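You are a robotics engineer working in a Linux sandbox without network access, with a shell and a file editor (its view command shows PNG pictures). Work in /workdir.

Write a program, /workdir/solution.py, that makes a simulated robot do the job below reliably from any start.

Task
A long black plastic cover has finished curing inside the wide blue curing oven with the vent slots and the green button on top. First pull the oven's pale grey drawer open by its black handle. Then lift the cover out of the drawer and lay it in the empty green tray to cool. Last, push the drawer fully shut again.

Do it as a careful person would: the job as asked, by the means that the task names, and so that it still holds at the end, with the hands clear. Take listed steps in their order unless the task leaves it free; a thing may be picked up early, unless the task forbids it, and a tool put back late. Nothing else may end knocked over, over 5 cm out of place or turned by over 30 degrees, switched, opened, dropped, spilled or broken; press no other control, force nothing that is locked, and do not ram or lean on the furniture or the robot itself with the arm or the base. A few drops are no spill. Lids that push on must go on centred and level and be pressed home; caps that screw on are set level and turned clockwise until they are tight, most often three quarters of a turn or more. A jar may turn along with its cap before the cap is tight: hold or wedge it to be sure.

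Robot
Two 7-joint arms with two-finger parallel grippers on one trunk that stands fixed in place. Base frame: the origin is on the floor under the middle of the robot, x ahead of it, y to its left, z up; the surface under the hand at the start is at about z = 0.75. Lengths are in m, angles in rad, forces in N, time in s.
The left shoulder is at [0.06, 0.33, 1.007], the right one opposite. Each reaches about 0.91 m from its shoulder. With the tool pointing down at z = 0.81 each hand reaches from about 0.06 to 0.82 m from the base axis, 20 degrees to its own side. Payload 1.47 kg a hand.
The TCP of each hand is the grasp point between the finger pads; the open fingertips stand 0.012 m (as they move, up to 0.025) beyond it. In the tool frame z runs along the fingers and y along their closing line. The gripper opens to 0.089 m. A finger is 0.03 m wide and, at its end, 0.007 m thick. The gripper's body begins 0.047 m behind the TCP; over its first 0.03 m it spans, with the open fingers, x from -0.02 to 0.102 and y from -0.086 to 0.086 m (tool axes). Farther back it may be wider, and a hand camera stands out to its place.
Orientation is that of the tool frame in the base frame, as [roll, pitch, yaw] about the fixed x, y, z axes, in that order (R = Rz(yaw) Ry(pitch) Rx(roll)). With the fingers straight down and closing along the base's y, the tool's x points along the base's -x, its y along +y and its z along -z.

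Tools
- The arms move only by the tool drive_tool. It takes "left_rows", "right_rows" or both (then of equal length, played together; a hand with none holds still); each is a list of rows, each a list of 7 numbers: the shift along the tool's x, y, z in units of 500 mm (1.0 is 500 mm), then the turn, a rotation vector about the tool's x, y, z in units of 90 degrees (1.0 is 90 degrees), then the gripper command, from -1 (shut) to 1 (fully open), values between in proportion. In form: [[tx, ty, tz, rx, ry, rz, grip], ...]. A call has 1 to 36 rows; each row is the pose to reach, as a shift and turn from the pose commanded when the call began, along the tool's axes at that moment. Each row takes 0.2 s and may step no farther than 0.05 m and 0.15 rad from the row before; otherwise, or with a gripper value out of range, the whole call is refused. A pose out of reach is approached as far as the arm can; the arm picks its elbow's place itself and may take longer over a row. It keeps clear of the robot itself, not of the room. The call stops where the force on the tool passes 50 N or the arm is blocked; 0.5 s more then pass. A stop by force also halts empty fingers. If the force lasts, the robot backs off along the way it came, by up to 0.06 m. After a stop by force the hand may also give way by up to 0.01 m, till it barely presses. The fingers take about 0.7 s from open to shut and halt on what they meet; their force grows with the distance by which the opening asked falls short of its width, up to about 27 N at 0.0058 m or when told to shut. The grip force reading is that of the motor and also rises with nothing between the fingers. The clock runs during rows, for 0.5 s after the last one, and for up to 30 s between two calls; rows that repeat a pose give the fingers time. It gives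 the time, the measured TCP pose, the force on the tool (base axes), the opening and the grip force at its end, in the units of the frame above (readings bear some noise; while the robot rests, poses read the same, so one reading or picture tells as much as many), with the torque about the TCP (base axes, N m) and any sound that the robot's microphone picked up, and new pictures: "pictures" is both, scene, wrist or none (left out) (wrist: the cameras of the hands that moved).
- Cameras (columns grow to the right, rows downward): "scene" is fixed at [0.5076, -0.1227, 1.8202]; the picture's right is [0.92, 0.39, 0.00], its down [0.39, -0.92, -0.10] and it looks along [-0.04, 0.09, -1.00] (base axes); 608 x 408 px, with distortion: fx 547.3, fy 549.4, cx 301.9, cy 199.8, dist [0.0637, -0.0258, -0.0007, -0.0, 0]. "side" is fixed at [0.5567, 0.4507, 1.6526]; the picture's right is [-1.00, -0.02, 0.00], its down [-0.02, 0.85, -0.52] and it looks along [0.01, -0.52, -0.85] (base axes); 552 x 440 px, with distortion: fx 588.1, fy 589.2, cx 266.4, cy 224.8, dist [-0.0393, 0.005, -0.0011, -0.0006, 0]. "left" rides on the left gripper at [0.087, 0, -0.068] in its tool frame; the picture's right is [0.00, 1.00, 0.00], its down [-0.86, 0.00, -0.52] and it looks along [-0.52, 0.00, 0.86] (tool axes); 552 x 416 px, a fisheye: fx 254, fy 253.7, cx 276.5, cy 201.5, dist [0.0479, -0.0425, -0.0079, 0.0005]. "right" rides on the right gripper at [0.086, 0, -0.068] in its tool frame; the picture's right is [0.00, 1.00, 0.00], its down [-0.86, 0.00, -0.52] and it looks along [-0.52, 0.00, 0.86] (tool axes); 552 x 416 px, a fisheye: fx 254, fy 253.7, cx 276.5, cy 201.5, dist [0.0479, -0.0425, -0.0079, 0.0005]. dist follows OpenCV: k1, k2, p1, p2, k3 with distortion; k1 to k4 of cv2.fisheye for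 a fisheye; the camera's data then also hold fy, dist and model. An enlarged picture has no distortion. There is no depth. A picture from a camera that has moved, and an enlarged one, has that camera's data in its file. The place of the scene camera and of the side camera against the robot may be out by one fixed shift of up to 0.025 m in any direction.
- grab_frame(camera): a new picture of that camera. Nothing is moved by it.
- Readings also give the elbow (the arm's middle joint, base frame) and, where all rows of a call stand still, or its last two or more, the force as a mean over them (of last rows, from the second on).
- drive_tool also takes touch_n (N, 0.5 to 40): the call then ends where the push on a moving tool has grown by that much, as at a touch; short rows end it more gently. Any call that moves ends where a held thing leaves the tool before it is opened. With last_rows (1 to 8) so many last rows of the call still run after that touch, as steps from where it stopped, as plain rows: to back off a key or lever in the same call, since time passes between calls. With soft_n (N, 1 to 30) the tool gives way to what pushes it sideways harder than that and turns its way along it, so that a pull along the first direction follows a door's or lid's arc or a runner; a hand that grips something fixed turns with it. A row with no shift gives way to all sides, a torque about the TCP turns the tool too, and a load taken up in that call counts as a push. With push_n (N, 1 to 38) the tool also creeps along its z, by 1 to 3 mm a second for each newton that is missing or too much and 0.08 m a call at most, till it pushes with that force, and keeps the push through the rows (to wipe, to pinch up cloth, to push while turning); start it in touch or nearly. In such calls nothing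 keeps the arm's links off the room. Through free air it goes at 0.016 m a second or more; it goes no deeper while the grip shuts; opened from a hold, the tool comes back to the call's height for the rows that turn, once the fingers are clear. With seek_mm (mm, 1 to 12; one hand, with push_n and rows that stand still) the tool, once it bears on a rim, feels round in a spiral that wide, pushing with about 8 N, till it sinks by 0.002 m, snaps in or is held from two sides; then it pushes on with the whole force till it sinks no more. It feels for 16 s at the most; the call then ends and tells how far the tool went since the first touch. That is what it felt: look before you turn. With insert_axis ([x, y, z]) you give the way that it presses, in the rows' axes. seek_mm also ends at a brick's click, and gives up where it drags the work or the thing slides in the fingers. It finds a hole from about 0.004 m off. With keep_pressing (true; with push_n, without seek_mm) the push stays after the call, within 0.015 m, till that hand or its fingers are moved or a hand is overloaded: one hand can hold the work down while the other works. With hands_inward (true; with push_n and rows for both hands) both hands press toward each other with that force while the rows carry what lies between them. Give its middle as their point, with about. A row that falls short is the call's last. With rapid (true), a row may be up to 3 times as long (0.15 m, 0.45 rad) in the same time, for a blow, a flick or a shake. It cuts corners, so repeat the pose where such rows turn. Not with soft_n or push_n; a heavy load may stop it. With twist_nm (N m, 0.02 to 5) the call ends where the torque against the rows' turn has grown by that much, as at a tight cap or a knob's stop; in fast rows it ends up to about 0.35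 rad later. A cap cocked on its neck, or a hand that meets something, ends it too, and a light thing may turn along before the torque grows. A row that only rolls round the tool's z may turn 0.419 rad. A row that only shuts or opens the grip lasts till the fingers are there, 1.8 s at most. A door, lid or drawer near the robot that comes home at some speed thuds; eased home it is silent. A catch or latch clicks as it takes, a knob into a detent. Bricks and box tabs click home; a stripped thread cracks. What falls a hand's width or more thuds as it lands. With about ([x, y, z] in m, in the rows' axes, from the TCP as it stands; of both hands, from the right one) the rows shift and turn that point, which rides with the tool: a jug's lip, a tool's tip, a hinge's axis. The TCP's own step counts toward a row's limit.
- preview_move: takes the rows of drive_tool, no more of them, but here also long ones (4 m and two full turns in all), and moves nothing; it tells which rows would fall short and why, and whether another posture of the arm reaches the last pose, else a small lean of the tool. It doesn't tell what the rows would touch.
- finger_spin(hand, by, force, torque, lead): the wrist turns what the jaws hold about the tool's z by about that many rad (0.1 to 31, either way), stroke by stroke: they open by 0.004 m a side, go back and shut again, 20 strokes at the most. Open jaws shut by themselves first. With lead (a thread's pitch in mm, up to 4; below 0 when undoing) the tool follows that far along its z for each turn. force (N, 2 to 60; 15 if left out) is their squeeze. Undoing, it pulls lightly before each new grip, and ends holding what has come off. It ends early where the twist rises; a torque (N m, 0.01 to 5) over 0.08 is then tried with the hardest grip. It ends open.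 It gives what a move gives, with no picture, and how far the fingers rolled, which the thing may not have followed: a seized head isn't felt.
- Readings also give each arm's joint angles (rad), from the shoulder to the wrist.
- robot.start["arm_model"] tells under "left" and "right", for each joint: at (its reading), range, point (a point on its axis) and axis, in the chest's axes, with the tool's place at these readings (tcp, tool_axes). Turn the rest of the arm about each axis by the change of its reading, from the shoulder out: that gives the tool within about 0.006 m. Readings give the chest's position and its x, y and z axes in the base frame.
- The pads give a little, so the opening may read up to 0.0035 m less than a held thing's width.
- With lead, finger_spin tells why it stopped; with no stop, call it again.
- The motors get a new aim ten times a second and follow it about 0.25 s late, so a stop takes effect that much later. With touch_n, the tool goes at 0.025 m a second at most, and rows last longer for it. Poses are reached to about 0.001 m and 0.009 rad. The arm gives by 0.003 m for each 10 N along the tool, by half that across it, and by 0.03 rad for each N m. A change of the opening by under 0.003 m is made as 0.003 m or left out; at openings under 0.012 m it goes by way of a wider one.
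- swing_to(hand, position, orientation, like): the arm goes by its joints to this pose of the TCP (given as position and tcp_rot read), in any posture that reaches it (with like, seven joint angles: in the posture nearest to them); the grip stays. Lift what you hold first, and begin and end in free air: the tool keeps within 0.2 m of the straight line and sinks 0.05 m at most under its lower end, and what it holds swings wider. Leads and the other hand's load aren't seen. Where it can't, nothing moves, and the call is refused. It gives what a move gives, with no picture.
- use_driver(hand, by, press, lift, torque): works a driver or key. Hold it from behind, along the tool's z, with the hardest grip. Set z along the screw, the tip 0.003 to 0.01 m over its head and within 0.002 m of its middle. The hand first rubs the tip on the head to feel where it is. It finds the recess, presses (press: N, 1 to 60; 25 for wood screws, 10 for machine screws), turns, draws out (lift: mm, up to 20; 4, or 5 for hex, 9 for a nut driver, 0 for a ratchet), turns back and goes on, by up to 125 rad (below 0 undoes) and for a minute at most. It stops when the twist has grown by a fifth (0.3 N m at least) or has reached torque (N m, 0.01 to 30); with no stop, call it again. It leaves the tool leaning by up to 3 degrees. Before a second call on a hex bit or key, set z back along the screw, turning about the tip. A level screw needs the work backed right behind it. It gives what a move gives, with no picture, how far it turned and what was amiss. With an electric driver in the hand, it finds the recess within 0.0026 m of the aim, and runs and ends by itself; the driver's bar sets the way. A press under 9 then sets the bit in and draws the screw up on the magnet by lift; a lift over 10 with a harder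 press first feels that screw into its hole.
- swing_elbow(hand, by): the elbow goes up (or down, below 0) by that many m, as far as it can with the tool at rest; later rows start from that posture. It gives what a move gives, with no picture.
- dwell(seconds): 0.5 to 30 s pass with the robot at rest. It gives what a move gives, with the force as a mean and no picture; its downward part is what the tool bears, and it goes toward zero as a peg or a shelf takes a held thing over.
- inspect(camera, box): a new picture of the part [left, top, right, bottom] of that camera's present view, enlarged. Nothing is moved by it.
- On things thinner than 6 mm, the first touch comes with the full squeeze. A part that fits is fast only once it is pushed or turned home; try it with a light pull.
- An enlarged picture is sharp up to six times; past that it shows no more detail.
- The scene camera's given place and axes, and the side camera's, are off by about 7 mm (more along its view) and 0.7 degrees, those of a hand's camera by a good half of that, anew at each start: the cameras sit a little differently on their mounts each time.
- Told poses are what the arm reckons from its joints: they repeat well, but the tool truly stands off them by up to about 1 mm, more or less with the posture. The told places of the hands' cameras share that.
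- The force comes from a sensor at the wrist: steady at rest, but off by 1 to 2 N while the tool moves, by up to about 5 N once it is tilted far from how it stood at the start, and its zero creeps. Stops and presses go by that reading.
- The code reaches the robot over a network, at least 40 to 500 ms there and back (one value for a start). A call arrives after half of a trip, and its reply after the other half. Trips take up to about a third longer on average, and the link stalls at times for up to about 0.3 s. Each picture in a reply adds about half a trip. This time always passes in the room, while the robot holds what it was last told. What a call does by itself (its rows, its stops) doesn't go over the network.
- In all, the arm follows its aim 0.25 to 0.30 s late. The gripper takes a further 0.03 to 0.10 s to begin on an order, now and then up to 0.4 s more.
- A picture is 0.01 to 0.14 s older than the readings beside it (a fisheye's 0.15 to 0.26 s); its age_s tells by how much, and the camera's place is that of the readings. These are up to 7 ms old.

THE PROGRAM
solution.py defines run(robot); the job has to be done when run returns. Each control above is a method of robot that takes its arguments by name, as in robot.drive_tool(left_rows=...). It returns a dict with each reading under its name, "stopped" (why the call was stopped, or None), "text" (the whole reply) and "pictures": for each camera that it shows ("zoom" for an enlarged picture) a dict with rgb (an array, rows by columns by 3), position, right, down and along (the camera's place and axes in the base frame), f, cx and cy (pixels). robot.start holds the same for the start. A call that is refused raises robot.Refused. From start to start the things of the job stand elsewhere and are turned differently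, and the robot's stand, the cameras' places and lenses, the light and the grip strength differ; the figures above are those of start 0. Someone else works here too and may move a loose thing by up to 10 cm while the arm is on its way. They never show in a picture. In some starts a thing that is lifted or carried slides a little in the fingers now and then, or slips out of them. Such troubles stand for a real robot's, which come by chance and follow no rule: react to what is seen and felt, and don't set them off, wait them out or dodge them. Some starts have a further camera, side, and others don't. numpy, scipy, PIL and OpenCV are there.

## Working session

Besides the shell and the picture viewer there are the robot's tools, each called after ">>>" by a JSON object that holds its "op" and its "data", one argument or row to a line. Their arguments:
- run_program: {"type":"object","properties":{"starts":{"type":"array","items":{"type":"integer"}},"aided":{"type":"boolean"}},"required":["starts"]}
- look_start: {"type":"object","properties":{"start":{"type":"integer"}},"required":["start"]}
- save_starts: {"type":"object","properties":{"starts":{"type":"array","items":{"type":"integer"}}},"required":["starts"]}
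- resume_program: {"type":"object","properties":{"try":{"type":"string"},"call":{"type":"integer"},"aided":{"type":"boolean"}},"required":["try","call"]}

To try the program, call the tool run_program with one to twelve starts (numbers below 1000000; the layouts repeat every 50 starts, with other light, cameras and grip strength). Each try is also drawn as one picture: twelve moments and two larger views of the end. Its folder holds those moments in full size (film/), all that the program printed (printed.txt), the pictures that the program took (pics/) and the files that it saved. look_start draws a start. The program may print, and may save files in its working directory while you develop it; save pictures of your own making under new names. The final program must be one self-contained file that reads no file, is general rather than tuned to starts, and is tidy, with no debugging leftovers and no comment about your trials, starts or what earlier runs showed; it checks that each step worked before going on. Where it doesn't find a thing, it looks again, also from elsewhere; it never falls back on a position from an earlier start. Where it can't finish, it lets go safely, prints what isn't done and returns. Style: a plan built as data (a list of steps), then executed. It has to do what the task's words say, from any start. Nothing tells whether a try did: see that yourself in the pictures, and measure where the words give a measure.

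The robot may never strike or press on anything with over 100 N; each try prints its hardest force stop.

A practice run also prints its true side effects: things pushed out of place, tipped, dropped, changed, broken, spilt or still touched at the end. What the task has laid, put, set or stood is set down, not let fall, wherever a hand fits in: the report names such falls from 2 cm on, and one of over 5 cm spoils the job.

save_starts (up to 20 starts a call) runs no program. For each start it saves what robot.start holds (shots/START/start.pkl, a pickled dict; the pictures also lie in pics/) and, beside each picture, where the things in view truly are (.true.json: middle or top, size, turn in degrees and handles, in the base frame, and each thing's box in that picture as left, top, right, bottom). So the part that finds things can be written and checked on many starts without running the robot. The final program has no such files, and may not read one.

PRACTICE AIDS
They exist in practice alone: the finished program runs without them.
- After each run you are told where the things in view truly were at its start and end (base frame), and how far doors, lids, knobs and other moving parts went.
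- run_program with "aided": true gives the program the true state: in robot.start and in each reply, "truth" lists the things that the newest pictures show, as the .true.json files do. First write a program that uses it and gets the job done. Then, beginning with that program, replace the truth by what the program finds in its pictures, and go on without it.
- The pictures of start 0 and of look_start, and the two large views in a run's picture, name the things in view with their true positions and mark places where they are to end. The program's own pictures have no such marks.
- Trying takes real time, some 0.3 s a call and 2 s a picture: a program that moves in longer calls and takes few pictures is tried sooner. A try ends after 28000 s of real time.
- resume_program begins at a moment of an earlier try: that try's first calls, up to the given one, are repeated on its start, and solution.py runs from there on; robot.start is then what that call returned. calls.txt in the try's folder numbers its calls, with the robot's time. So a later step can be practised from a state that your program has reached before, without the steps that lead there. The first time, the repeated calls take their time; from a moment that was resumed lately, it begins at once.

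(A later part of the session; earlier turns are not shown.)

>>> {"op": "run_program", "data": {
  "starts": [40,41,42,43,44,45,46,47,48,49]
}}

```text
start 40: the program ran to its end; ended at 176 s after 67 calls; force stops 0; side effects: none; picture: runs/037_start40/film.png
truly, at the start (base frame, m): curing box drawer middle [0.888, -0.12, 0.784], slid to 0.0 (shut 0.0, open 0.17); black yoke cover middle [0.914, -0.112, 0.78], turned 94.0 degrees; green pass tray top [0.334, 0.05, 0.754], turned 0.0 degrees; board brush middle [0.524, 0.03, 0.767], turned -90.0 degrees; driver board middle [0.366, -0.24, 0.762], turned -88.0 degrees; green pass tray middle [0.334, 0.05, 0.765], turned 0.0 degrees; lamp head middle [0.544, -0.2, 0.778], turned -82.0 degrees; lamp head middle [0.554, -0.275, 0.778], turned -100.0 degrees; alcohol pad middle [0.59, 0.0, 0.757], turned -90.0 degrees; sponge middle [0.519, -0.095, 0.765]; white-dot hub bearing middle [0.69, 0.215, 0.775], slid to 0.0 (shut 0.0, open 0.007); white-dot spindle hub middle [0.69, 0.215, 0.761], turned -90.0 degrees; yellow-dot hub bearing middle [0.695, 0.275, 0.775], slid to 0.0 (shut 0.0, open 0.007); white spacer middle [0.728, 0.162, 0.768], turned -90.0 degrees; yellow-dot spindle hub middle [0.695, 0.275, 0.761], turned -90.0 degrees; red-dot hub bearing middle [0.69, 0.335, 0.775], slid to 0.0 (shut 0.0, open 0.007)
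truly, at the end (base frame, m): curing box drawer middle [0.888, -0.12, 0.784], slid to -0.0 (shut 0.0, open 0.17); black yoke cover middle [0.331, 0.048, 0.765], turned 91.0 degrees; green pass tray top [0.334, 0.05, 0.754], turned 0.0 degrees; lamp head middle [0.554, -0.275, 0.778], turned -100.0 degrees; lamp head middle [0.544, -0.2, 0.778], turned -82.0 degrees; driver board middle [0.366, -0.24, 0.762], turned -88.0 degrees; sponge middle [0.519, -0.095, 0.765]; lamp head middle [0.575, 0.445, 0.778], turned -84.0 degrees; lamp head middle [0.57, 0.515, 0.778], turned -84.0 degrees; board brush middle [0.524, 0.03, 0.767], turned -90.0 degrees; alcohol pad middle [0.59, 0.0, 0.757], turned -90.0 degrees; green pass tray middle [0.334, 0.05, 0.765], turned 0.0 degrees
truly, parts that move: curing box drawer slides from 0 (shut) to 170 (open) mm: 0 at the start, 0 to 170 on the way, -0 at the end; white-dot hub bearing slides from 0 (shut) to 7 (open) mm: 0 at the start, 0 to 0 on the way, 0 at the end; yellow-dot hub bearing slides from 0 (shut) to 7 (open) mm: 0 at the start, 0 to 0 on the way, 0 at the end; red-dot hub bearing slides from 0 (shut) to 7 (open) mm: 0 at the start, 0 to 0 on the way, 0 at the end; motor pinion turns from 0 (shut) to 360 (open) degrees: -0 at the start, -0 to -0 on the way, -0 at the end; curing box start button slides from 0 (shut) to 4 (open) mm: -0 at the start, -0 to -0 on the way, -0 at the end; press ram slides from 0 (shut) to 50 (open) mm: 0 at the start, 0 to 0 on the way, 0 at the end; press lever turns from 0 (shut) to 110 (open) degrees: -0 at the start, -0 to -0 on the way, -0 at the end

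start 41: the program ran to its end; ended at 139 s after 64 calls; force stops 0; side effects: none; picture: runs/037_start41/film.png
truly, at the start (base frame, m): curing box drawer middle [0.888, -0.07, 0.784], slid to 0.0 (shut 0.0, open 0.17); black yoke cover middle [0.964, -0.067, 0.78], turned 96.0 degrees; green pass tray top [0.37, 0.06, 0.754], turned 0.0 degrees; driver board middle [0.402, -0.23, 0.762], turned -88.0 degrees; lamp head middle [0.59, -0.265, 0.778], turned -100.0 degrees; lamp head middle [0.58, -0.19, 0.778], turned -82.0 degrees; board brush middle [0.56, 0.04, 0.767], turned -90.0 degrees; sponge middle [0.555, -0.085, 0.765]; green pass tray middle [0.37, 0.06, 0.765], turned 0.0 degrees; alcohol pad middle [0.626, 0.01, 0.757], turned -90.0 degrees; white-dot hub bearing middle [0.69, 0.265, 0.775], slid to 0.0 (shut 0.0, open 0.007); white-dot spindle hub middle [0.69, 0.265, 0.761], turned -90.0 degrees; white spacer middle [0.728, 0.212, 0.768], turned -90.0 degrees; yellow-dot hub bearing middle [0.695, 0.325, 0.775], slid to 0.0 (shut 0.0, open 0.007); yellow-dot spindle hub middle [0.695, 0.325, 0.761], turned -90.0 degrees; white spacer middle [0.749, 0.249, 0.768], turned -90.0 degrees
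truly, at the end (base frame, m): curing box drawer middle [0.888, -0.07, 0.784], slid to -0.0 (shut 0.0, open 0.17); black yoke cover middle [0.368, 0.061, 0.765], turned 90.0 degrees; green pass tray top [0.37, 0.06, 0.754], turned 0.0 degrees; driver board middle [0.402, -0.23, 0.762], turned -88.0 degrees; lamp head middle [0.59, -0.265, 0.778], turned -100.0 degrees; lamp head middle [0.58, -0.19, 0.778], turned -82.0 degrees; sponge middle [0.555, -0.085, 0.765]; lamp head middle [0.575, 0.495, 0.778], turned -84.0 degrees; lamp head middle [0.57, 0.565, 0.778], turned -84.0 degrees; motor lead middle [0.385, -0.638, 0.764]; green pass tray middle [0.37, 0.06, 0.765], turned 0.0 degrees; board brush middle [0.56, 0.04, 0.767], turned -90.0 degrees; lamp head middle [0.665, 0.485, 0.778], turned -87.0 degrees; red-dot hub bearing middle [0.69, 0.385, 0.775], slid to 0.0 (shut 0.0, open 0.007); yellow-dot hub bearing middle [0.695, 0.325, 0.775], slid to 0.0 (shut 0.0, open 0.007); alcohol pad middle [0.626, 0.01, 0.757], turned -90.0 degrees
truly, parts that move: curing box drawer slides from 0 (shut) to 170 (open) mm: 0 at the start, 0 to 170 on the way, -0 at the end; white-dot hub bearing slides from 0 (shut) to 7 (open) mm: 0 at the start, 0 to 0 on the way, 0 at the end; yellow-dot hub bearing slides from 0 (shut) to 7 (open) mm: 0 at the start, 0 to 0 on the way, 0 at the end; motor pinion turns from 0 (shut) to 360 (open) degrees: -0 at the start, -0 to -0 on the way, -0 at the end; curing box start button slides from 0 (shut) to 4 (open) mm: -0 at the start, -0 to -0 on the way, -0 at the end; press ram slides from 0 (shut) to 50 (open) mm: 0 at the start, 0 to 0 on the way, 0 at the end; press lever turns from 0 (shut) to 110 (open) degrees: -0 at the start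, -0 to -0 on the way, -0 at the end; red-dot hub bearing slides from 0 (shut) to 7 (open) mm: 0 at the start, 0 to 0 on the way, 0 at the end

start 42: the program ran to its end; ended at 385 s after 192 calls; force stops 0; side effects: none; picture: runs/037_start42/film.png
truly, at the start (base frame, m): curing box drawer middle [0.888, -0.12, 0.784], slid to 0.0 (shut 0.0, open 0.17); green pass tray top [0.426, 0.05, 0.754], turned 0.0 degrees; driver board middle [0.458, -0.24, 0.762], turned -88.0 degrees; lamp head middle [0.646, -0.275, 0.778], turned -100.0 degrees; lamp head middle [0.636, -0.2, 0.778], turned -82.0 degrees; green pass tray middle [0.426, 0.05, 0.765], turned 0.0 degrees; sponge middle [0.611, -0.095, 0.765]; board brush middle [0.616, 0.03, 0.767], turned -90.0 degrees; white-dot hub bearing middle [0.69, 0.215, 0.775], slid to 0.0 (shut 0.0, open 0.007); white-dot spindle hub middle [0.69, 0.215, 0.761], turned -90.0 degrees; yellow-dot hub bearing middle [0.695, 0.275, 0.775], slid to 0.0 (shut 0.0, open 0.007); yellow-dot spindle hub middle [0.695, 0.275, 0.761], turned -90.0 degrees; lamp head middle [0.575, 0.445, 0.778], turned -84.0 degrees; red-dot hub bearing middle [0.69, 0.335, 0.775], slid to 0.0 (shut 0.0, open 0.007); white spacer middle [0.728, 0.162, 0.768], turned -90.0 degrees; alcohol pad middle [0.682, 0.0, 0.757], turned -90.0 degrees
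truly, at the end (base frame, m): curing box drawer middle [0.888, -0.12, 0.784], slid to -0.0 (shut 0.0, open 0.17); black yoke cover middle [0.424, 0.056, 0.765], turned 90.0 degrees; green pass tray top [0.426, 0.05, 0.754], turned 0.0 degrees; driver board middle [0.458, -0.24, 0.762], turned -88.0 degrees; lamp head middle [0.646, -0.273, 0.778], turned -100.0 degrees; lamp head middle [0.636, -0.201, 0.778], turned -82.0 degrees; lamp head middle [0.575, 0.445, 0.778], turned -84.0 degrees; sponge middle [0.611, -0.095, 0.765]; lamp head middle [0.57, 0.515, 0.778], turned -84.0 degrees; lamp head middle [0.665, 0.435, 0.778], turned -87.0 degrees; red-dot hub bearing middle [0.69, 0.335, 0.775], slid to 0.0 (shut 0.0, open 0.007); lamp head middle [0.66, 0.51, 0.778], turned -101.0 degrees; yellow-dot hub bearing middle [0.695, 0.275, 0.775], slid to 0.0 (shut 0.0, open 0.007); red-dot spindle hub middle [0.69, 0.335, 0.761], turned -90.0 degrees; yellow-dot spindle hub middle [0.695, 0.275, 0.761], turned -90.0 degrees; white-dot hub bearing middle [0.69, 0.215, 0.775], slid to 0.0 (shut 0.0, open 0.007)
truly, parts that move: curing box drawer slides from 0 (shut) to 170 (open) mm: 0 at the start, 0 to 166.8 on the way, -0 at the end; white-dot hub bearing slides from 0 (shut) to 7 (open) mm: 0 at the start, 0 to 0 on the way, 0 at the end; yellow-dot hub bearing slides from 0 (shut) to 7 (open) mm: 0 at the start, 0 to 0 on the way, 0 at the end; red-dot hub bearing slides from 0 (shut) to 7 (open) mm: 0 at the start, 0 to 0 on the way, 0 at the end; motor pinion turns from 0 (shut) to 360 (open) degrees: -0 at the start, -0 to -0 on the way, -0 at the end; curing box start button slides from 0 (shut) to 4 (open) mm: -0 at the start, -0 to -0 on the way, -0 at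 the end; press ram slides from 0 (shut) to 50 (open) mm: 0 at the start, 0 to 0 on the way, 0 at the end

start 43: the program ran to its end; ended at 127 s after 58 calls; force stops 0; side effects: none; picture: runs/037_start43/film.png
truly, at the start (base frame, m): curing box drawer middle [0.888, -0.02, 0.784], slid to 0.0 (shut 0.0, open 0.17); black yoke cover middle [0.952, -0.003, 0.78], turned -107.0 degrees; green pass tray top [0.37, 0.189, 0.754], turned 0.0 degrees; board brush middle [0.56, 0.169, 0.767], turned -90.0 degrees; green pass tray middle [0.37, 0.189, 0.765], turned 0.0 degrees; driver board middle [0.402, -0.101, 0.762], turned -88.0 degrees; lamp head middle [0.59, -0.136, 0.778], turned -100.0 degrees; lamp head middle [0.58, -0.061, 0.778], turned -82.0 degrees; alcohol pad middle [0.626, 0.139, 0.757], turned -90.0 degrees; sponge middle [0.555, 0.044, 0.765]; white-dot hub bearing middle [0.69, 0.315, 0.775], slid to 0.0 (shut 0.0, open 0.007); white-dot spindle hub middle [0.69, 0.315, 0.761], turned -90.0 degrees; white spacer middle [0.728, 0.262, 0.768], turned -90.0 degrees; yellow-dot hub bearing middle [0.695, 0.375, 0.775], slid to 0.0 (shut 0.0, open 0.007); yellow-dot spindle hub middle [0.695, 0.375, 0.761], turned -90.0 degrees; white spacer middle [0.749, 0.299, 0.768], turned -90.0 degrees
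truly, at the end (base frame, m): curing box drawer middle [0.888, -0.02, 0.784], slid to -0.0 (shut 0.0, open 0.17); black yoke cover middle [0.368, 0.186, 0.765], turned -90.0 degrees; green pass tray top [0.37, 0.189, 0.754], turned 0.0 degrees; lamp head middle [0.59, -0.136, 0.778], turned -100.0 degrees; driver board middle [0.402, -0.101, 0.762], turned -88.0 degrees; lamp head middle [0.575, 0.545, 0.778], turned -84.0 degrees; lamp head middle [0.58, -0.061, 0.778], turned -82.0 degrees; lamp head middle [0.57, 0.615, 0.778], turned -84.0 degrees; motor lead middle [0.385, -0.588, 0.764]; lamp head middle [0.665, 0.535, 0.778], turned -87.0 degrees; white connector middle [0.295, -0.586, 0.753], turned 178.0 degrees; motor pinion middle [0.568, 0.725, 0.782], turned to -0.0 degrees (shut 0.0, open 360.0); lamp head middle [0.66, 0.61, 0.778], turned -101.0 degrees; green pass tray middle [0.37, 0.189, 0.765], turned 0.0 degrees; stepper motor middle [0.578, 0.722, 0.765], turned -104.0 degrees; red-dot hub bearing middle [0.69, 0.435, 0.775], slid to 0.0 (shut 0.0, open 0.007)
truly, parts that move: curing box drawer slides from 0 (shut) to 170 (open) mm: 0 at the start, 0 to 170 on the way, -0 at the end; white-dot hub bearing slides from 0 (shut) to 7 (open) mm: 0 at the start, 0 to 0 on the way, 0 at the end; yellow-dot hub bearing slides from 0 (shut) to 7 (open) mm: 0 at the start, 0 to 0 on the way, 0 at the end; red-dot hub bearing slides from 0 (shut) to 7 (open) mm: 0 at the start, 0 to 0 on the way, 0 at the end; curing box start button slides from 0 (shut) to 4 (open) mm: -0 at the start, -0 to -0 on the way, -0 at the end; press ram slides from 0 (shut) to 50 (open) mm: 0 at the start, 0 to 0 on the way, 0 at the end; press lever turns from 0 (shut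) to 110 (open) degrees: -0 at the start, -0 to -0 on the way, -0 at the end; motor pinion turns from 0 (shut) to 360 (open) degrees: -0 at the start, -0 to -0 on the way, -0 at the end

start 44: the program ran to its end; ended at 173 s after 77 calls; force stops 0; side effects: none; picture: runs/037_start44/film.png
truly, at the start (base frame, m): curing box drawer middle [0.888, -0.07, 0.784], slid to 0.0 (shut 0.0, open 0.17); black yoke cover middle [0.9, -0.11, 0.78], turned -85.0 degrees; green pass tray top [0.341, 0.1, 0.754], turned 0.0 degrees; green pass tray middle [0.341, 0.1, 0.765], turned 0.0 degrees; board brush middle [0.531, 0.08, 0.767], turned -90.0 degrees; driver board middle [0.373, -0.19, 0.762], turned -88.0 degrees; lamp head middle [0.561, -0.225, 0.778], turned -100.0 degrees; alcohol pad middle [0.597, 0.05, 0.757], turned -90.0 degrees; lamp head middle [0.551, -0.15, 0.778], turned -82.0 degrees; sponge middle [0.526, -0.045, 0.765]; white-dot hub bearing middle [0.69, 0.265, 0.775], slid to 0.0 (shut 0.0, open 0.007); white-dot spindle hub middle [0.69, 0.265, 0.761], turned -90.0 degrees; yellow-dot hub bearing middle [0.695, 0.325, 0.775], slid to 0.0 (shut 0.0, open 0.007); white spacer middle [0.728, 0.212, 0.768], turned -90.0 degrees; yellow-dot spindle hub middle [0.695, 0.325, 0.761], turned -90.0 degrees; red-dot hub bearing middle [0.69, 0.385, 0.775], slid to 0.0 (shut 0.0, open 0.007)
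truly, at the end (base frame, m): curing box drawer middle [0.888, -0.07, 0.784], slid to -0.0 (shut 0.0, open 0.17); black yoke cover middle [0.339, 0.1, 0.765], turned -90.0 degrees; green pass tray top [0.341, 0.1, 0.754], turned 0.0 degrees; lamp head middle [0.561, -0.225, 0.778], turned -100.0 degrees; driver board middle [0.373, -0.19, 0.762], turned -88.0 degrees; lamp head middle [0.551, -0.15, 0.778], turned -82.0 degrees; sponge middle [0.526, -0.045, 0.765]; lamp head middle [0.575, 0.495, 0.778], turned -84.0 degrees; lamp head middle [0.57, 0.565, 0.778], turned -84.0 degrees; motor lead middle [0.385, -0.638, 0.764]; green pass tray middle [0.341, 0.1, 0.765], turned 0.0 degrees
truly, parts that move: curing box drawer slides from 0 (shut) to 170 (open) mm: 0 at the start, 0 to 170 on the way, -0 at the end; white-dot hub bearing slides from 0 (shut) to 7 (open) mm: 0 at the start, 0 to 0 on the way, 0 at the end; yellow-dot hub bearing slides from 0 (shut) to 7 (open) mm: 0 at the start, 0 to 0 on the way, 0 at the end; red-dot hub bearing slides from 0 (shut) to 7 (open) mm: 0 at the start, 0 to 0 on the way, 0 at the end; motor pinion turns from 0 (shut) to 360 (open) degrees: -0 at the start, -0 to -0 on the way, -0 at the end; curing box start button slides from 0 (shut) to 4 (open) mm: -0 at the start, -0 to -0 on the way, -0 at the end; press ram slides from 0 (shut) to 50 (open) mm: 0 at the start, 0 to 0 on the way, 0 at the end; press lever turns from 0 (shut) to 110 (open) degrees: -0 at the start, -0 to -0 on the way, -0 at the end
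lay the cover in the green tray: stopped in row 15 (right hand): the held thing left the tool; the commanded pose is now the measured one

start 45: the program ran to its end; ended at 141 s after 59 calls; force stops 0; side effects: none; picture: runs/037_start45/film.png
truly, at the start (base frame, m): curing box drawer middle [0.888, -0.07, 0.784], slid to 0.0 (shut 0.0, open 0.17); black yoke cover middle [0.949, -0.111, 0.78], turned -90.0 degrees; green pass tray top [0.322, 0.1, 0.754], turned 0.0 degrees; lamp head middle [0.542, -0.225, 0.778], turned -100.0 degrees; lamp head middle [0.532, -0.15, 0.778], turned -82.0 degrees; board brush middle [0.512, 0.08, 0.767], turned -90.0 degrees; green pass tray middle [0.322, 0.1, 0.765], turned 0.0 degrees; sponge middle [0.507, -0.045, 0.765]; curing box start button middle [0.89, -0.19, 0.88], slid to -0.0 (shut 0.0, open 0.004); alcohol pad middle [0.578, 0.05, 0.757], turned -90.0 degrees; driver board middle [0.354, -0.19, 0.762], turned -88.0 degrees; white-dot hub bearing middle [0.69, 0.265, 0.775], slid to 0.0 (shut 0.0, open 0.007); white-dot spindle hub middle [0.69, 0.265, 0.761], turned -90.0 degrees; yellow-dot hub bearing middle [0.695, 0.325, 0.775], slid to 0.0 (shut 0.0, open 0.007); white spacer middle [0.728, 0.212, 0.768], turned -90.0 degrees; yellow-dot spindle hub middle [0.695, 0.325, 0.761], turned -90.0 degrees
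truly, at the end (base frame, m): curing box drawer middle [0.888, -0.07, 0.784], slid to -0.0 (shut 0.0, open 0.17); black yoke cover middle [0.321, 0.098, 0.765], turned -89.0 degrees; green pass tray top [0.322, 0.1, 0.754], turned 0.0 degrees; lamp head middle [0.542, -0.225, 0.778], turned -100.0 degrees; lamp head middle [0.532, -0.15, 0.778], turned -82.0 degrees; driver board middle [0.354, -0.19, 0.762], turned -88.0 degrees; sponge middle [0.507, -0.045, 0.765]; lamp head middle [0.575, 0.495, 0.778], turned -84.0 degrees; lamp head middle [0.57, 0.565, 0.778], turned -84.0 degrees; motor lead middle [0.385, -0.638, 0.764]; green pass tray middle [0.322, 0.1, 0.765], turned 0.0 degrees
truly, parts that move: curing box drawer slides from 0 (shut) to 170 (open) mm: 0 at the start, 0 to 170 on the way, -0 at the end; curing box start button slides from 0 (shut) to 4 (open) mm: -0 at the start, -0 to -0 on the way, -0 at the end; white-dot hub bearing slides from 0 (shut) to 7 (open) mm: 0 at the start, 0 to 0 on the way, 0 at the end; yellow-dot hub bearing slides from 0 (shut) to 7 (open) mm: 0 at the start, 0 to 0 on the way, 0 at the end; motor pinion turns from 0 (shut) to 360 (open) degrees: -0 at the start, -0 to -0 on the way, -0 at the end; press ram slides from 0 (shut) to 50 (open) mm: 0 at the start, 0 to 0 on the way, 0 at the end; press lever turns from 0 (shut) to 110 (open) degrees: -0 at the start, -0 to -0 on the way, -0 at the end

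start 46: the program ran to its end; ended at 388 s after 224 calls; force stops 0; side effects: none; picture: runs/037_start46/film.png
truly, at the start (base frame, m): curing box drawer middle [0.938, -0.07, 0.784], slid to 0.0 (shut 0.0, open 0.17); green pass tray top [0.493, 0.1, 0.754], turned 0.0 degrees; driver board middle [0.525, -0.19, 0.762], turned -88.0 degrees; green pass tray middle [0.493, 0.1, 0.765], turned 0.0 degrees; lamp head middle [0.713, -0.225, 0.778], turned -100.0 degrees; lamp head middle [0.703, -0.15, 0.778], turned -82.0 degrees; board brush middle [0.683, 0.08, 0.767], turned -90.0 degrees; sponge middle [0.678, -0.045, 0.765]; white-dot hub bearing middle [0.74, 0.265, 0.775], slid to 0.0 (shut 0.0, open 0.007); motor lead middle [0.435, -0.638, 0.764]; white-dot spindle hub middle [0.74, 0.265, 0.761], turned -90.0 degrees; curing box start button middle [0.94, -0.19, 0.88], slid to -0.0 (shut 0.0, open 0.004); yellow-dot hub bearing middle [0.745, 0.325, 0.775], slid to 0.0 (shut 0.0, open 0.007); yellow-dot spindle hub middle [0.745, 0.325, 0.761], turned -90.0 degrees; white spacer middle [0.778, 0.212, 0.768], turned -90.0 degrees; alcohol pad middle [0.749, 0.05, 0.757], turned -90.0 degrees
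truly, at the end (base frame, m): curing box drawer middle [0.938, -0.07, 0.784], slid to -0.0 (shut 0.0, open 0.17); black yoke cover middle [0.493, 0.107, 0.765], turned -91.0 degrees; green pass tray top [0.493, 0.1, 0.754], turned 0.0 degrees; driver board middle [0.525, -0.19, 0.762], turned -88.0 degrees; lamp head middle [0.625, 0.495, 0.778], turned -84.0 degrees; lamp head middle [0.62, 0.565, 0.778], turned -84.0 degrees; lamp head middle [0.713, -0.225, 0.778], turned -99.0 degrees; lamp head middle [0.715, 0.485, 0.778], turned -87.0 degrees; lamp head middle [0.703, -0.149, 0.778], turned -82.0 degrees; red-dot hub bearing middle [0.74, 0.385, 0.775], slid to 0.0 (shut 0.0, open 0.007); yellow-dot hub bearing middle [0.745, 0.325, 0.775], slid to 0.0 (shut 0.0, open 0.007); lamp head middle [0.71, 0.56, 0.778], turned -101.0 degrees; red-dot spindle hub middle [0.74, 0.385, 0.761], turned -90.0 degrees; yellow-dot spindle hub middle [0.745, 0.325, 0.761], turned -90.0 degrees; white-dot hub bearing middle [0.74, 0.265, 0.775], slid to 0.0 (shut 0.0, open 0.007); white-dot spindle hub middle [0.74, 0.265, 0.761], turned -90.0 degrees
truly, parts that move: curing box drawer slides from 0 (shut) to 170 (open) mm: 0 at the start, 0 to 157 on the way, -0 at the end; white-dot hub bearing slides from 0 (shut) to 7 (open) mm: 0 at the start, 0 to 0 on the way, 0 at the end; curing box start button slides from 0 (shut) to 4 (open) mm: -0 at the start, -0 to -0 on the way, -0 at the end; yellow-dot hub bearing slides from 0 (shut) to 7 (open) mm: 0 at the start, 0 to 0 on the way, 0 at the end; press ram slides from 0 (shut) to 50 (open) mm: 0 at the start, 0 to 0 on the way, 0 at the end; red-dot hub bearing slides from 0 (shut) to 7 (open) mm: 0 at the start, 0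 to 0 on the way, 0 at the end

start 47: the program ran to its end; ended at 363 s after 186 calls; force stops 0; side effects: none; picture: runs/037_start47/film.png
truly, at the start (base frame, m): curing box drawer middle [0.938, -0.12, 0.784], slid to 0.0 (shut 0.0, open 0.17); black yoke cover middle [0.966, -0.138, 0.78], turned -104.0 degrees; green pass tray top [0.504, 0.05, 0.754], turned 0.0 degrees; green pass tray middle [0.504, 0.05, 0.765], turned 0.0 degrees; driver board middle [0.536, -0.24, 0.762], turned -88.0 degrees; board brush middle [0.694, 0.03, 0.767], turned -90.0 degrees; white-dot hub bearing middle [0.74, 0.215, 0.775], slid to 0.0 (shut 0.0, open 0.007); sponge middle [0.689, -0.095, 0.765]; white-dot spindle hub middle [0.74, 0.215, 0.761], turned -90.0 degrees; alcohol pad middle [0.76, 0.0, 0.757], turned -90.0 degrees; yellow-dot hub bearing middle [0.745, 0.275, 0.775], slid to 0.0 (shut 0.0, open 0.007); lamp head middle [0.714, -0.2, 0.778], turned -82.0 degrees; white spacer middle [0.778, 0.162, 0.768], turned -90.0 degrees; lamp head middle [0.724, -0.275, 0.778], turned -100.0 degrees; yellow-dot spindle hub middle [0.745, 0.275, 0.761], turned -90.0 degrees
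truly, at the end (base frame, m): curing box drawer middle [0.938, -0.12, 0.784], slid to -0.0 (shut 0.0, open 0.17); black yoke cover middle [0.503, 0.049, 0.765], turned -90.0 degrees; green pass tray top [0.504, 0.05, 0.754], turned 0.0 degrees; driver board middle [0.536, -0.24, 0.762], turned -88.0 degrees; lamp head middle [0.625, 0.445, 0.778], turned -84.0 degrees; lamp head middle [0.62, 0.515, 0.778], turned -84.0 degrees; lamp head middle [0.724, -0.275, 0.778], turned -99.0 degrees; lamp head middle [0.715, 0.435, 0.778], turned -87.0 degrees; lamp head middle [0.714, -0.2, 0.778], turned -83.0 degrees; red-dot hub bearing middle [0.74, 0.335, 0.775], slid to 0.0 (shut 0.0, open 0.007); yellow-dot hub bearing middle [0.745, 0.275, 0.775], slid to 0.0 (shut 0.0, open 0.007); red-dot spindle hub middle [0.74, 0.335, 0.761], turned -90.0 degrees; lamp head middle [0.71, 0.51, 0.778], turned -101.0 degrees; yellow-dot spindle hub middle [0.745, 0.275, 0.761], turned -90.0 degrees; white-dot hub bearing middle [0.74, 0.215, 0.775], slid to 0.0 (shut 0.0, open 0.007); sponge middle [0.689, -0.095, 0.765]
truly, parts that move: curing box drawer slides from 0 (shut) to 170 (open) mm: 0 at the start, 0 to 157.8 on the way, -0 at the end; white-dot hub bearing slides from 0 (shut) to 7 (open) mm: 0 at the start, 0 to 0 on the way, 0 at the end; yellow-dot hub bearing slides from 0 (shut) to 7 (open) mm: 0 at the start, 0 to 0 on the way, 0 at the end; motor pinion turns from 0 (shut) to 360 (open) degrees: -0 at the start, -0 to -0 on the way, -0 at the end; curing box start button slides from 0 (shut) to 4 (open) mm: -0 at the start, -0 to -0 on the way, -0 at the end; press ram slides from 0 (shut) to 50 (open) mm: 0 at the start, 0 to 0 on the way, 0 at the end;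 red-dot hub bearing slides from 0 (shut) to 7 (open) mm: 0 at the start, 0 to 0 on the way, 0 at the end

start 48: the program ran to its end; ended at 354 s after 209 calls; force stops 0; side effects: none; picture: runs/037_start48/film.png
truly, at the start (base frame, m): curing box drawer middle [0.838, -0.12, 0.784], slid to 0.0 (shut 0.0, open 0.17); black yoke cover middle [0.895, -0.071, 0.78], turned 90.0 degrees; green pass tray top [0.401, 0.05, 0.754], turned 0.0 degrees; lamp head middle [0.621, -0.275, 0.778], turned -100.0 degrees; green pass tray middle [0.401, 0.05, 0.765], turned 0.0 degrees; lamp head middle [0.611, -0.2, 0.778], turned -82.0 degrees; board brush middle [0.591, 0.03, 0.767], turned -90.0 degrees; driver board middle [0.433, -0.24, 0.762], turned -88.0 degrees; curing box start button middle [0.84, -0.24, 0.88], slid to -0.0 (shut 0.0, open 0.004); white-dot hub bearing middle [0.64, 0.215, 0.775], slid to 0.0 (shut 0.0, open 0.007); white-dot spindle hub middle [0.64, 0.215, 0.761], turned -90.0 degrees; sponge middle [0.586, -0.095, 0.765]; white spacer middle [0.678, 0.162, 0.768], turned -90.0 degrees; alcohol pad middle [0.657, 0.0, 0.757], turned -90.0 degrees; yellow-dot hub bearing middle [0.645, 0.275, 0.775], slid to 0.0 (shut 0.0, open 0.007); yellow-dot spindle hub middle [0.645, 0.275, 0.761], turned -90.0 degrees
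truly, at the end (base frame, m): curing box drawer middle [0.838, -0.12, 0.784], slid to -0.0 (shut 0.0, open 0.17); black yoke cover middle [0.4, 0.05, 0.765], turned 91.0 degrees; green pass tray top [0.401, 0.05, 0.754], turned 0.0 degrees; driver board middle [0.433, -0.24, 0.762], turned -88.0 degrees; lamp head middle [0.62, -0.275, 0.778], turned -100.0 degrees; lamp head middle [0.612, -0.2, 0.778], turned -83.0 degrees; lamp head middle [0.525, 0.445, 0.778], turned -84.0 degrees; sponge middle [0.586, -0.095, 0.765]; lamp head middle [0.615, 0.435, 0.778], turned -87.0 degrees; red-dot hub bearing middle [0.64, 0.335, 0.775], slid to 0.0 (shut 0.0, open 0.007); yellow-dot hub bearing middle [0.645, 0.275, 0.775], slid to 0.0 (shut 0.0, open 0.007); red-dot spindle hub middle [0.64, 0.335, 0.761], turned -90.0 degrees; yellow-dot spindle hub middle [0.645, 0.275, 0.761], turned -90.0 degrees; white-dot hub bearing middle [0.64, 0.215, 0.775], slid to 0.0 (shut 0.0, open 0.007); white-dot spindle hub middle [0.64, 0.215, 0.761], turned -90.0 degrees; curing box start button middle [0.84, -0.24, 0.88], slid to -0.0 (shut 0.0, open 0.004)
truly, parts that move: curing box drawer slides from 0 (shut) to 170 (open) mm: 0 at the start, 0 to 167.5 on the way, -0 at the end; curing box start button slides from 0 (shut) to 4 (open) mm: -0 at the start, -0 to -0 on the way, -0 at the end; white-dot hub bearing slides from 0 (shut) to 7 (open) mm: 0 at the start, 0 to 0 on the way, 0 at the end; yellow-dot hub bearing slides from 0 (shut) to 7 (open) mm: 0 at the start, 0 to 0 on the way, 0 at the end; motor pinion turns from 0 (shut) to 360 (open) degrees: -0 at the start, -0 to -0 on the way, -0 at the end; motor pinion turns from 0 (shut) to 360 (open) degrees: -0 at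 the start, -0 to -0 on the way, -0 at the end; motor pinion turns from 0 (shut) to 360 (open) degrees: -0 at the start, -0 to -0 on the way, -0 at the end; red-dot hub bearing slides from 0 (shut) to 7 (open) mm: 0 at the start, 0 to 0 on the way, 0 at the end
put the pad back: stopped in row 4 (right hand): the held thing left the tool; the commanded pose is now the measured one

start 49: the program ran to its end; ended at 192 s after 73 calls; force stops 0; side effects: none; picture: runs/037_start49/film.png
truly, at the start (base frame, m): curing box drawer middle [0.838, -0.12, 0.784], slid to 0.0 (shut 0.0, open 0.17); black yoke cover middle [0.922, -0.176, 0.78], turned 80.0 degrees; green pass tray top [0.32, 0.007, 0.754], turned 0.0 degrees; board brush middle [0.51, -0.013, 0.767], turned -90.0 degrees; lamp head middle [0.54, -0.318, 0.778], turned -100.0 degrees; lamp head middle [0.53, -0.243, 0.778], turned -82.0 degrees; driver board middle [0.352, -0.283, 0.762], turned -88.0 degrees; alcohol pad middle [0.576, -0.043, 0.757], turned -90.0 degrees; white-dot hub bearing middle [0.64, 0.215, 0.775], slid to 0.0 (shut 0.0, open 0.007); white spacer middle [0.678, 0.162, 0.768], turned -90.0 degrees; white-dot spindle hub middle [0.64, 0.215, 0.761], turned -90.0 degrees; sponge middle [0.505, -0.138, 0.765]; press ram middle [0.8, 0.23, 0.915], slid to 0.0 (shut 0.0, open 0.05); white spacer middle [0.699, 0.199, 0.768], turned -90.0 degrees; lid middle [0.765, 0.115, 0.791], turned -90.0 degrees; yellow-dot hub bearing middle [0.645, 0.275, 0.775], slid to 0.0 (shut 0.0, open 0.007)
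truly, at the end (base frame, m): curing box drawer middle [0.838, -0.12, 0.784], slid to -0.0 (shut 0.0, open 0.17); black yoke cover middle [0.317, 0.014, 0.765], turned 90.0 degrees; green pass tray top [0.32, 0.007, 0.754], turned 0.0 degrees; lamp head middle [0.54, -0.318, 0.778], turned -100.0 degrees; lamp head middle [0.53, -0.243, 0.778], turned -82.0 degrees; driver board middle [0.352, -0.283, 0.762], turned -88.0 degrees; sponge middle [0.505, -0.138, 0.765]; lamp head middle [0.525, 0.445, 0.778], turned -84.0 degrees; board brush middle [0.51, -0.013, 0.767], turned -90.0 degrees; alcohol pad middle [0.576, -0.043, 0.757], turned -90.0 degrees; lamp head middle [0.52, 0.515, 0.778], turned -84.0 degrees; curing box start button middle [0.84, -0.24, 0.88], slid to -0.0 (shut 0.0, open 0.004); green pass tray middle [0.32, 0.007, 0.765], turned 0.0 degrees; lamp head middle [0.615, 0.435, 0.778], turned -87.0 degrees; red-dot hub bearing middle [0.64, 0.335, 0.775], slid to 0.0 (shut 0.0, open 0.007); yellow-dot hub bearing middle [0.645, 0.275, 0.775], slid to 0.0 (shut 0.0, open 0.007)
truly, parts that move: curing box drawer slides from 0 (shut) to 170 (open) mm: 0 at the start, 0 to 170 on the way, -0 at the end; white-dot hub bearing slides from 0 (shut) to 7 (open) mm: 0 at the start, 0 to 0 on the way, 0 at the end; press ram slides from 0 (shut) to 50 (open) mm: 0 at the start, 0 to 0 on the way, 0 at the end; yellow-dot hub bearing slides from 0 (shut) to 7 (open) mm: 0 at the start, 0 to 0 on the way, 0 at the end; motor pinion turns from 0 (shut) to 360 (open) degrees: -0 at the start, -0 to -0 on the way, -0 at the end; motor pinion turns from 0 (shut) to 360 (open) degrees: -0 at the start, -0 to -0 on the way, -0 at the end; curing box start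 button slides from 0 (shut) to 4 (open) mm: -0 at the start, -0 to -0 on the way, -0 at the end; motor pinion turns from 0 (shut) to 360 (open) degrees: -0 at the start, -0 to -0 on the way, -0 at the end
lay the cover in the green tray: stopped in row 4 (right hand): the held thing left the tool; the commanded pose is now the measured one
```

```bash
cd /workdir && for s in 40 41 42 43 44 45 46 47 48 49; do echo "== $s"; cat runs/037_start$s/printed.txt | cut -c1-220 | head -12; done; ls runs/037_start44; ls runs/037_start44/film
```

```text
== 40
== 41
== 42
== 43
== 44
lay the cover in the green tray: stopped in row 15 (right hand): the held thing left the tool; the commanded pose is now the measured one
== 45
== 46
== 47
== 48
put the pad back: stopped in row 4 (right hand): the held thing left the tool; the commanded pose is now the measured one
== 49
lay the cover in the green tray: stopped in row 4 (right hand): the held thing left the tool; the commanded pose is now the measured one
calls.txt
film
film.png
pics
printed.txt
solution.py
00_0s.png
01_16s.png
02_29s.png
03_53s.png
04_71s.png
05_83s.png
06_90s.png
07_104s.png
08_119s.png
09_134s.png
10_158s.png
11_173s.png
```

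View /workdir/runs/037_start44/film.png

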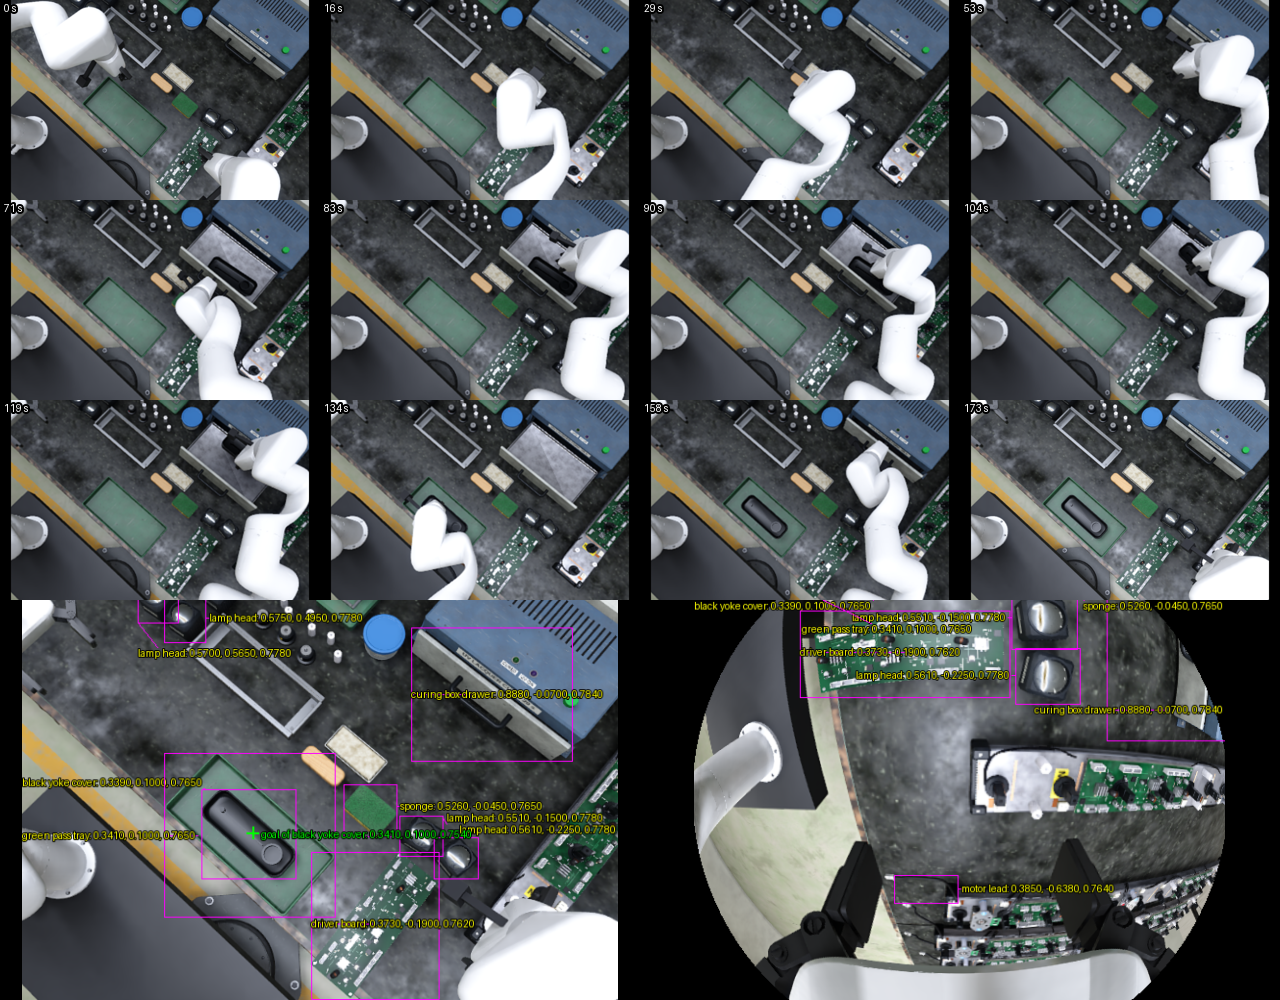

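View /workdir/runs/037_start49/film.png

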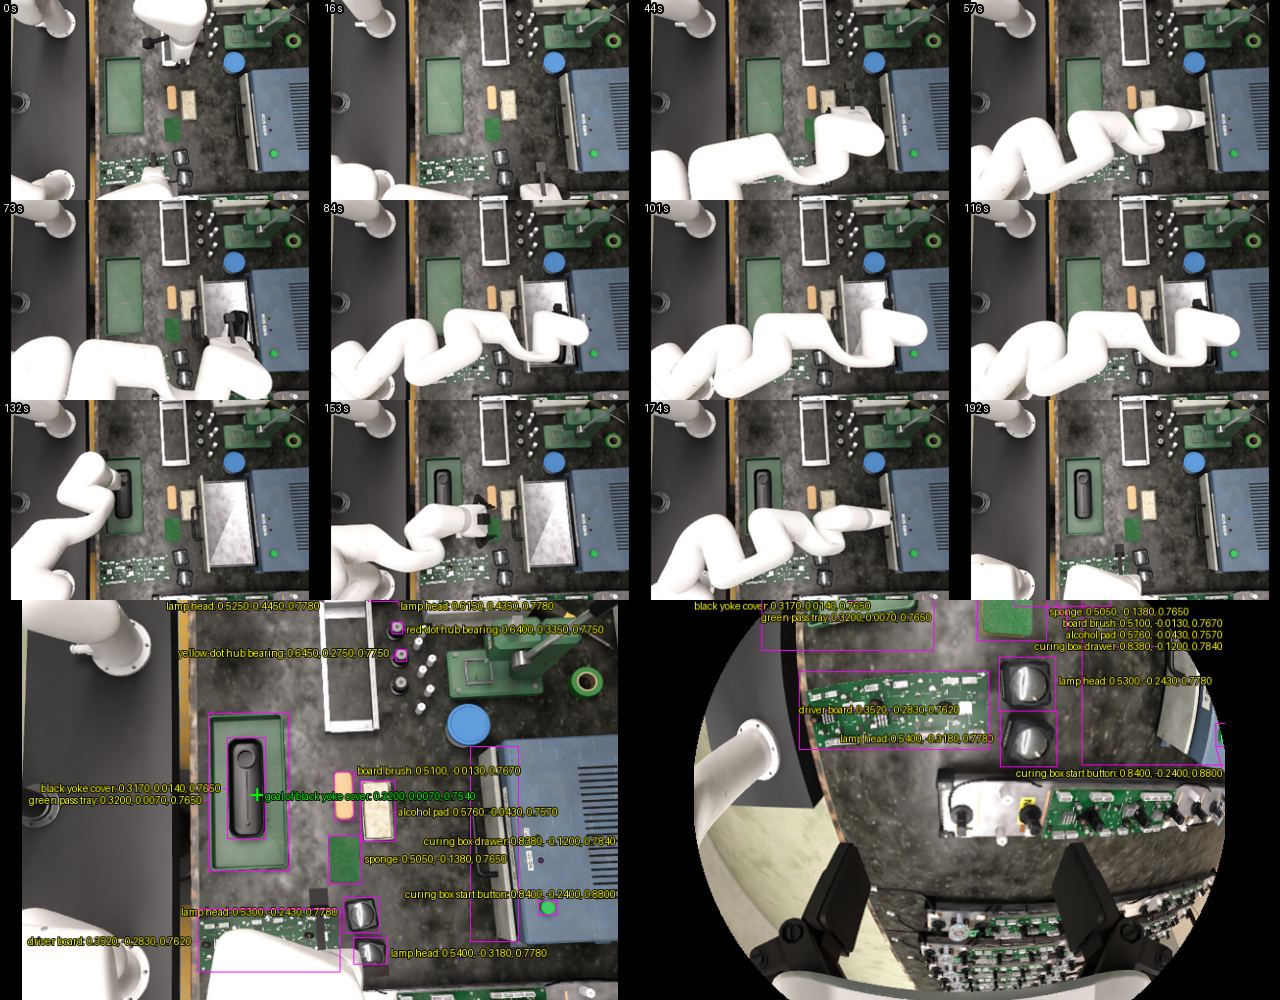

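View /workdir/runs/037_start48/film.png

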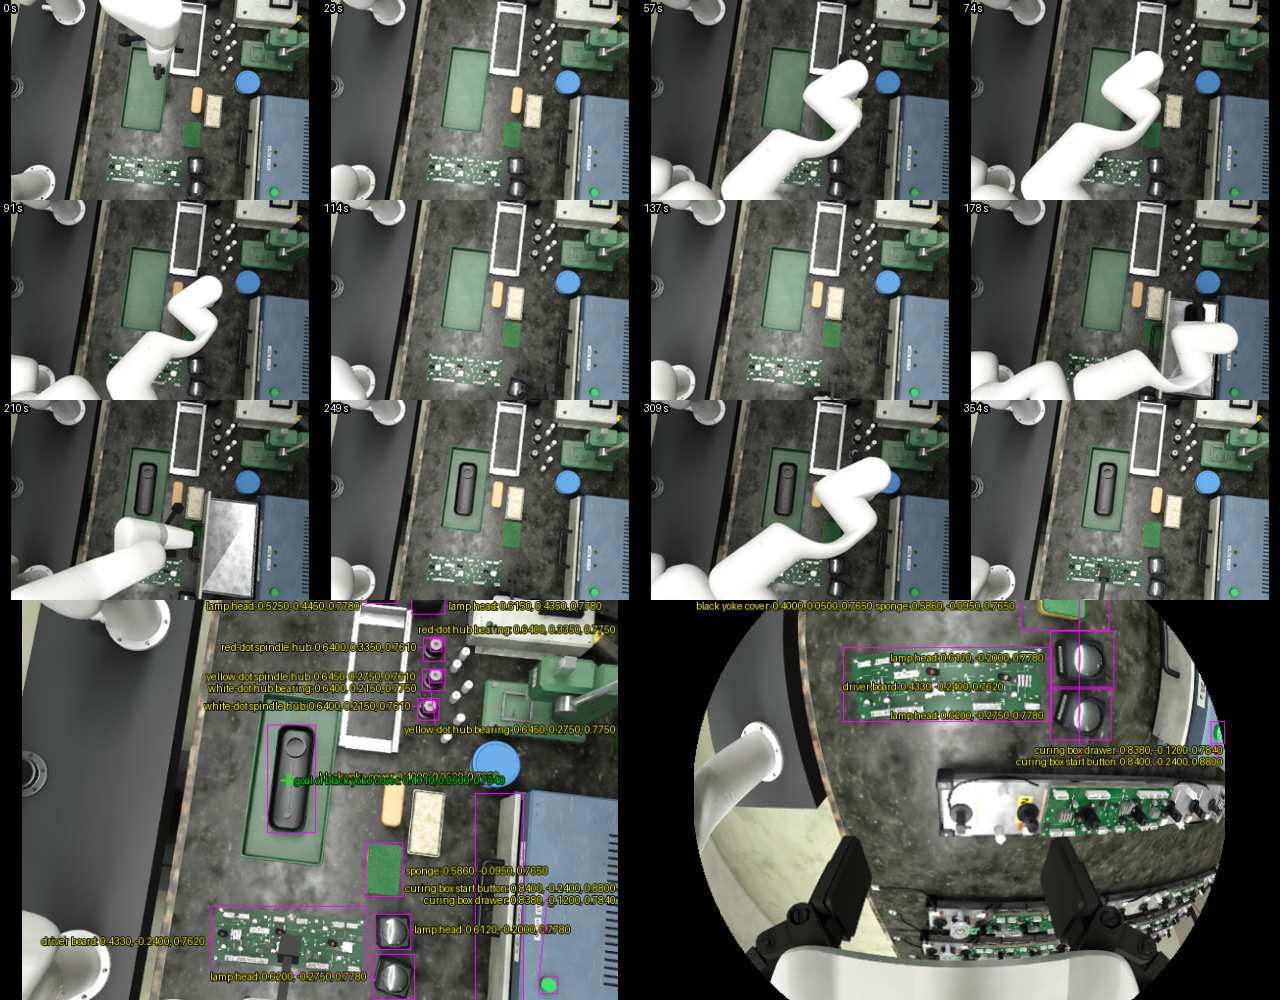

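```bash
cd /workdir && sed -n 1,3p runs/037_start44/calls.txt | cut -c1-260; grep -n -i "left the tool\|stop" runs/037_start44/calls.txt runs/037_start49/calls.txt runs/037_start48/calls.txt | cut -c1-260 | head -20; echo; sed -n 36,56p runs/037_start44/calls.txt | cut -c1-200
```

```text
1 3.9 s drive_tool
2 4.8 s drive_tool
3 8.5 s drive_tool

36 85.1 s drive_tool
37 88.1 s drive_tool
38 89.9 s drive_tool
39 91.5 s drive_tool
40 92.9 s drive_tool
41 96.8 s drive_tool
42 98.3 s drive_tool
43 99.5 s drive_tool
44 101.4 s drive_tool
45 101.6 s grab_frame
46 104.0 s drive_tool
47 104.2 s grab_frame
48 106.2 s drive_tool
49 107.9 s drive_tool
50 110.9 s drive_tool
51 112.4 s drive_tool
52 114.1 s drive_tool
53 115.2 s drive_tool
54 119.4 s drive_tool
55 123.5 s drive_tool
56 123.8 s grab_frame
```

```bash
cd /workdir && python - <<'E'
from PIL import Image
import glob
ims=[]
for s in range(40,50):
    f=sorted(glob.glob(f'runs/037_start{s}/film/*.png'))[-1]
    im=Image.open(f).convert('RGB'); im=im.resize((400,int(400*im.height/im.width)))
    ims.append(im)
h=max(i.height for i in ims)
W=Image.new('RGB',(1600,3*h))
from PIL import ImageDraw
d=ImageDraw.Draw(W)
for k,i in enumerate(ims):
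    W.paste(i,((k%4)*400,(k//4)*h)); d.text(((k%4)*400+4,(k//4)*h+4),str(40+k),fill=(255,255,0))
W.save('dev/ends_037.png')
E
```

```text
(no output)
```

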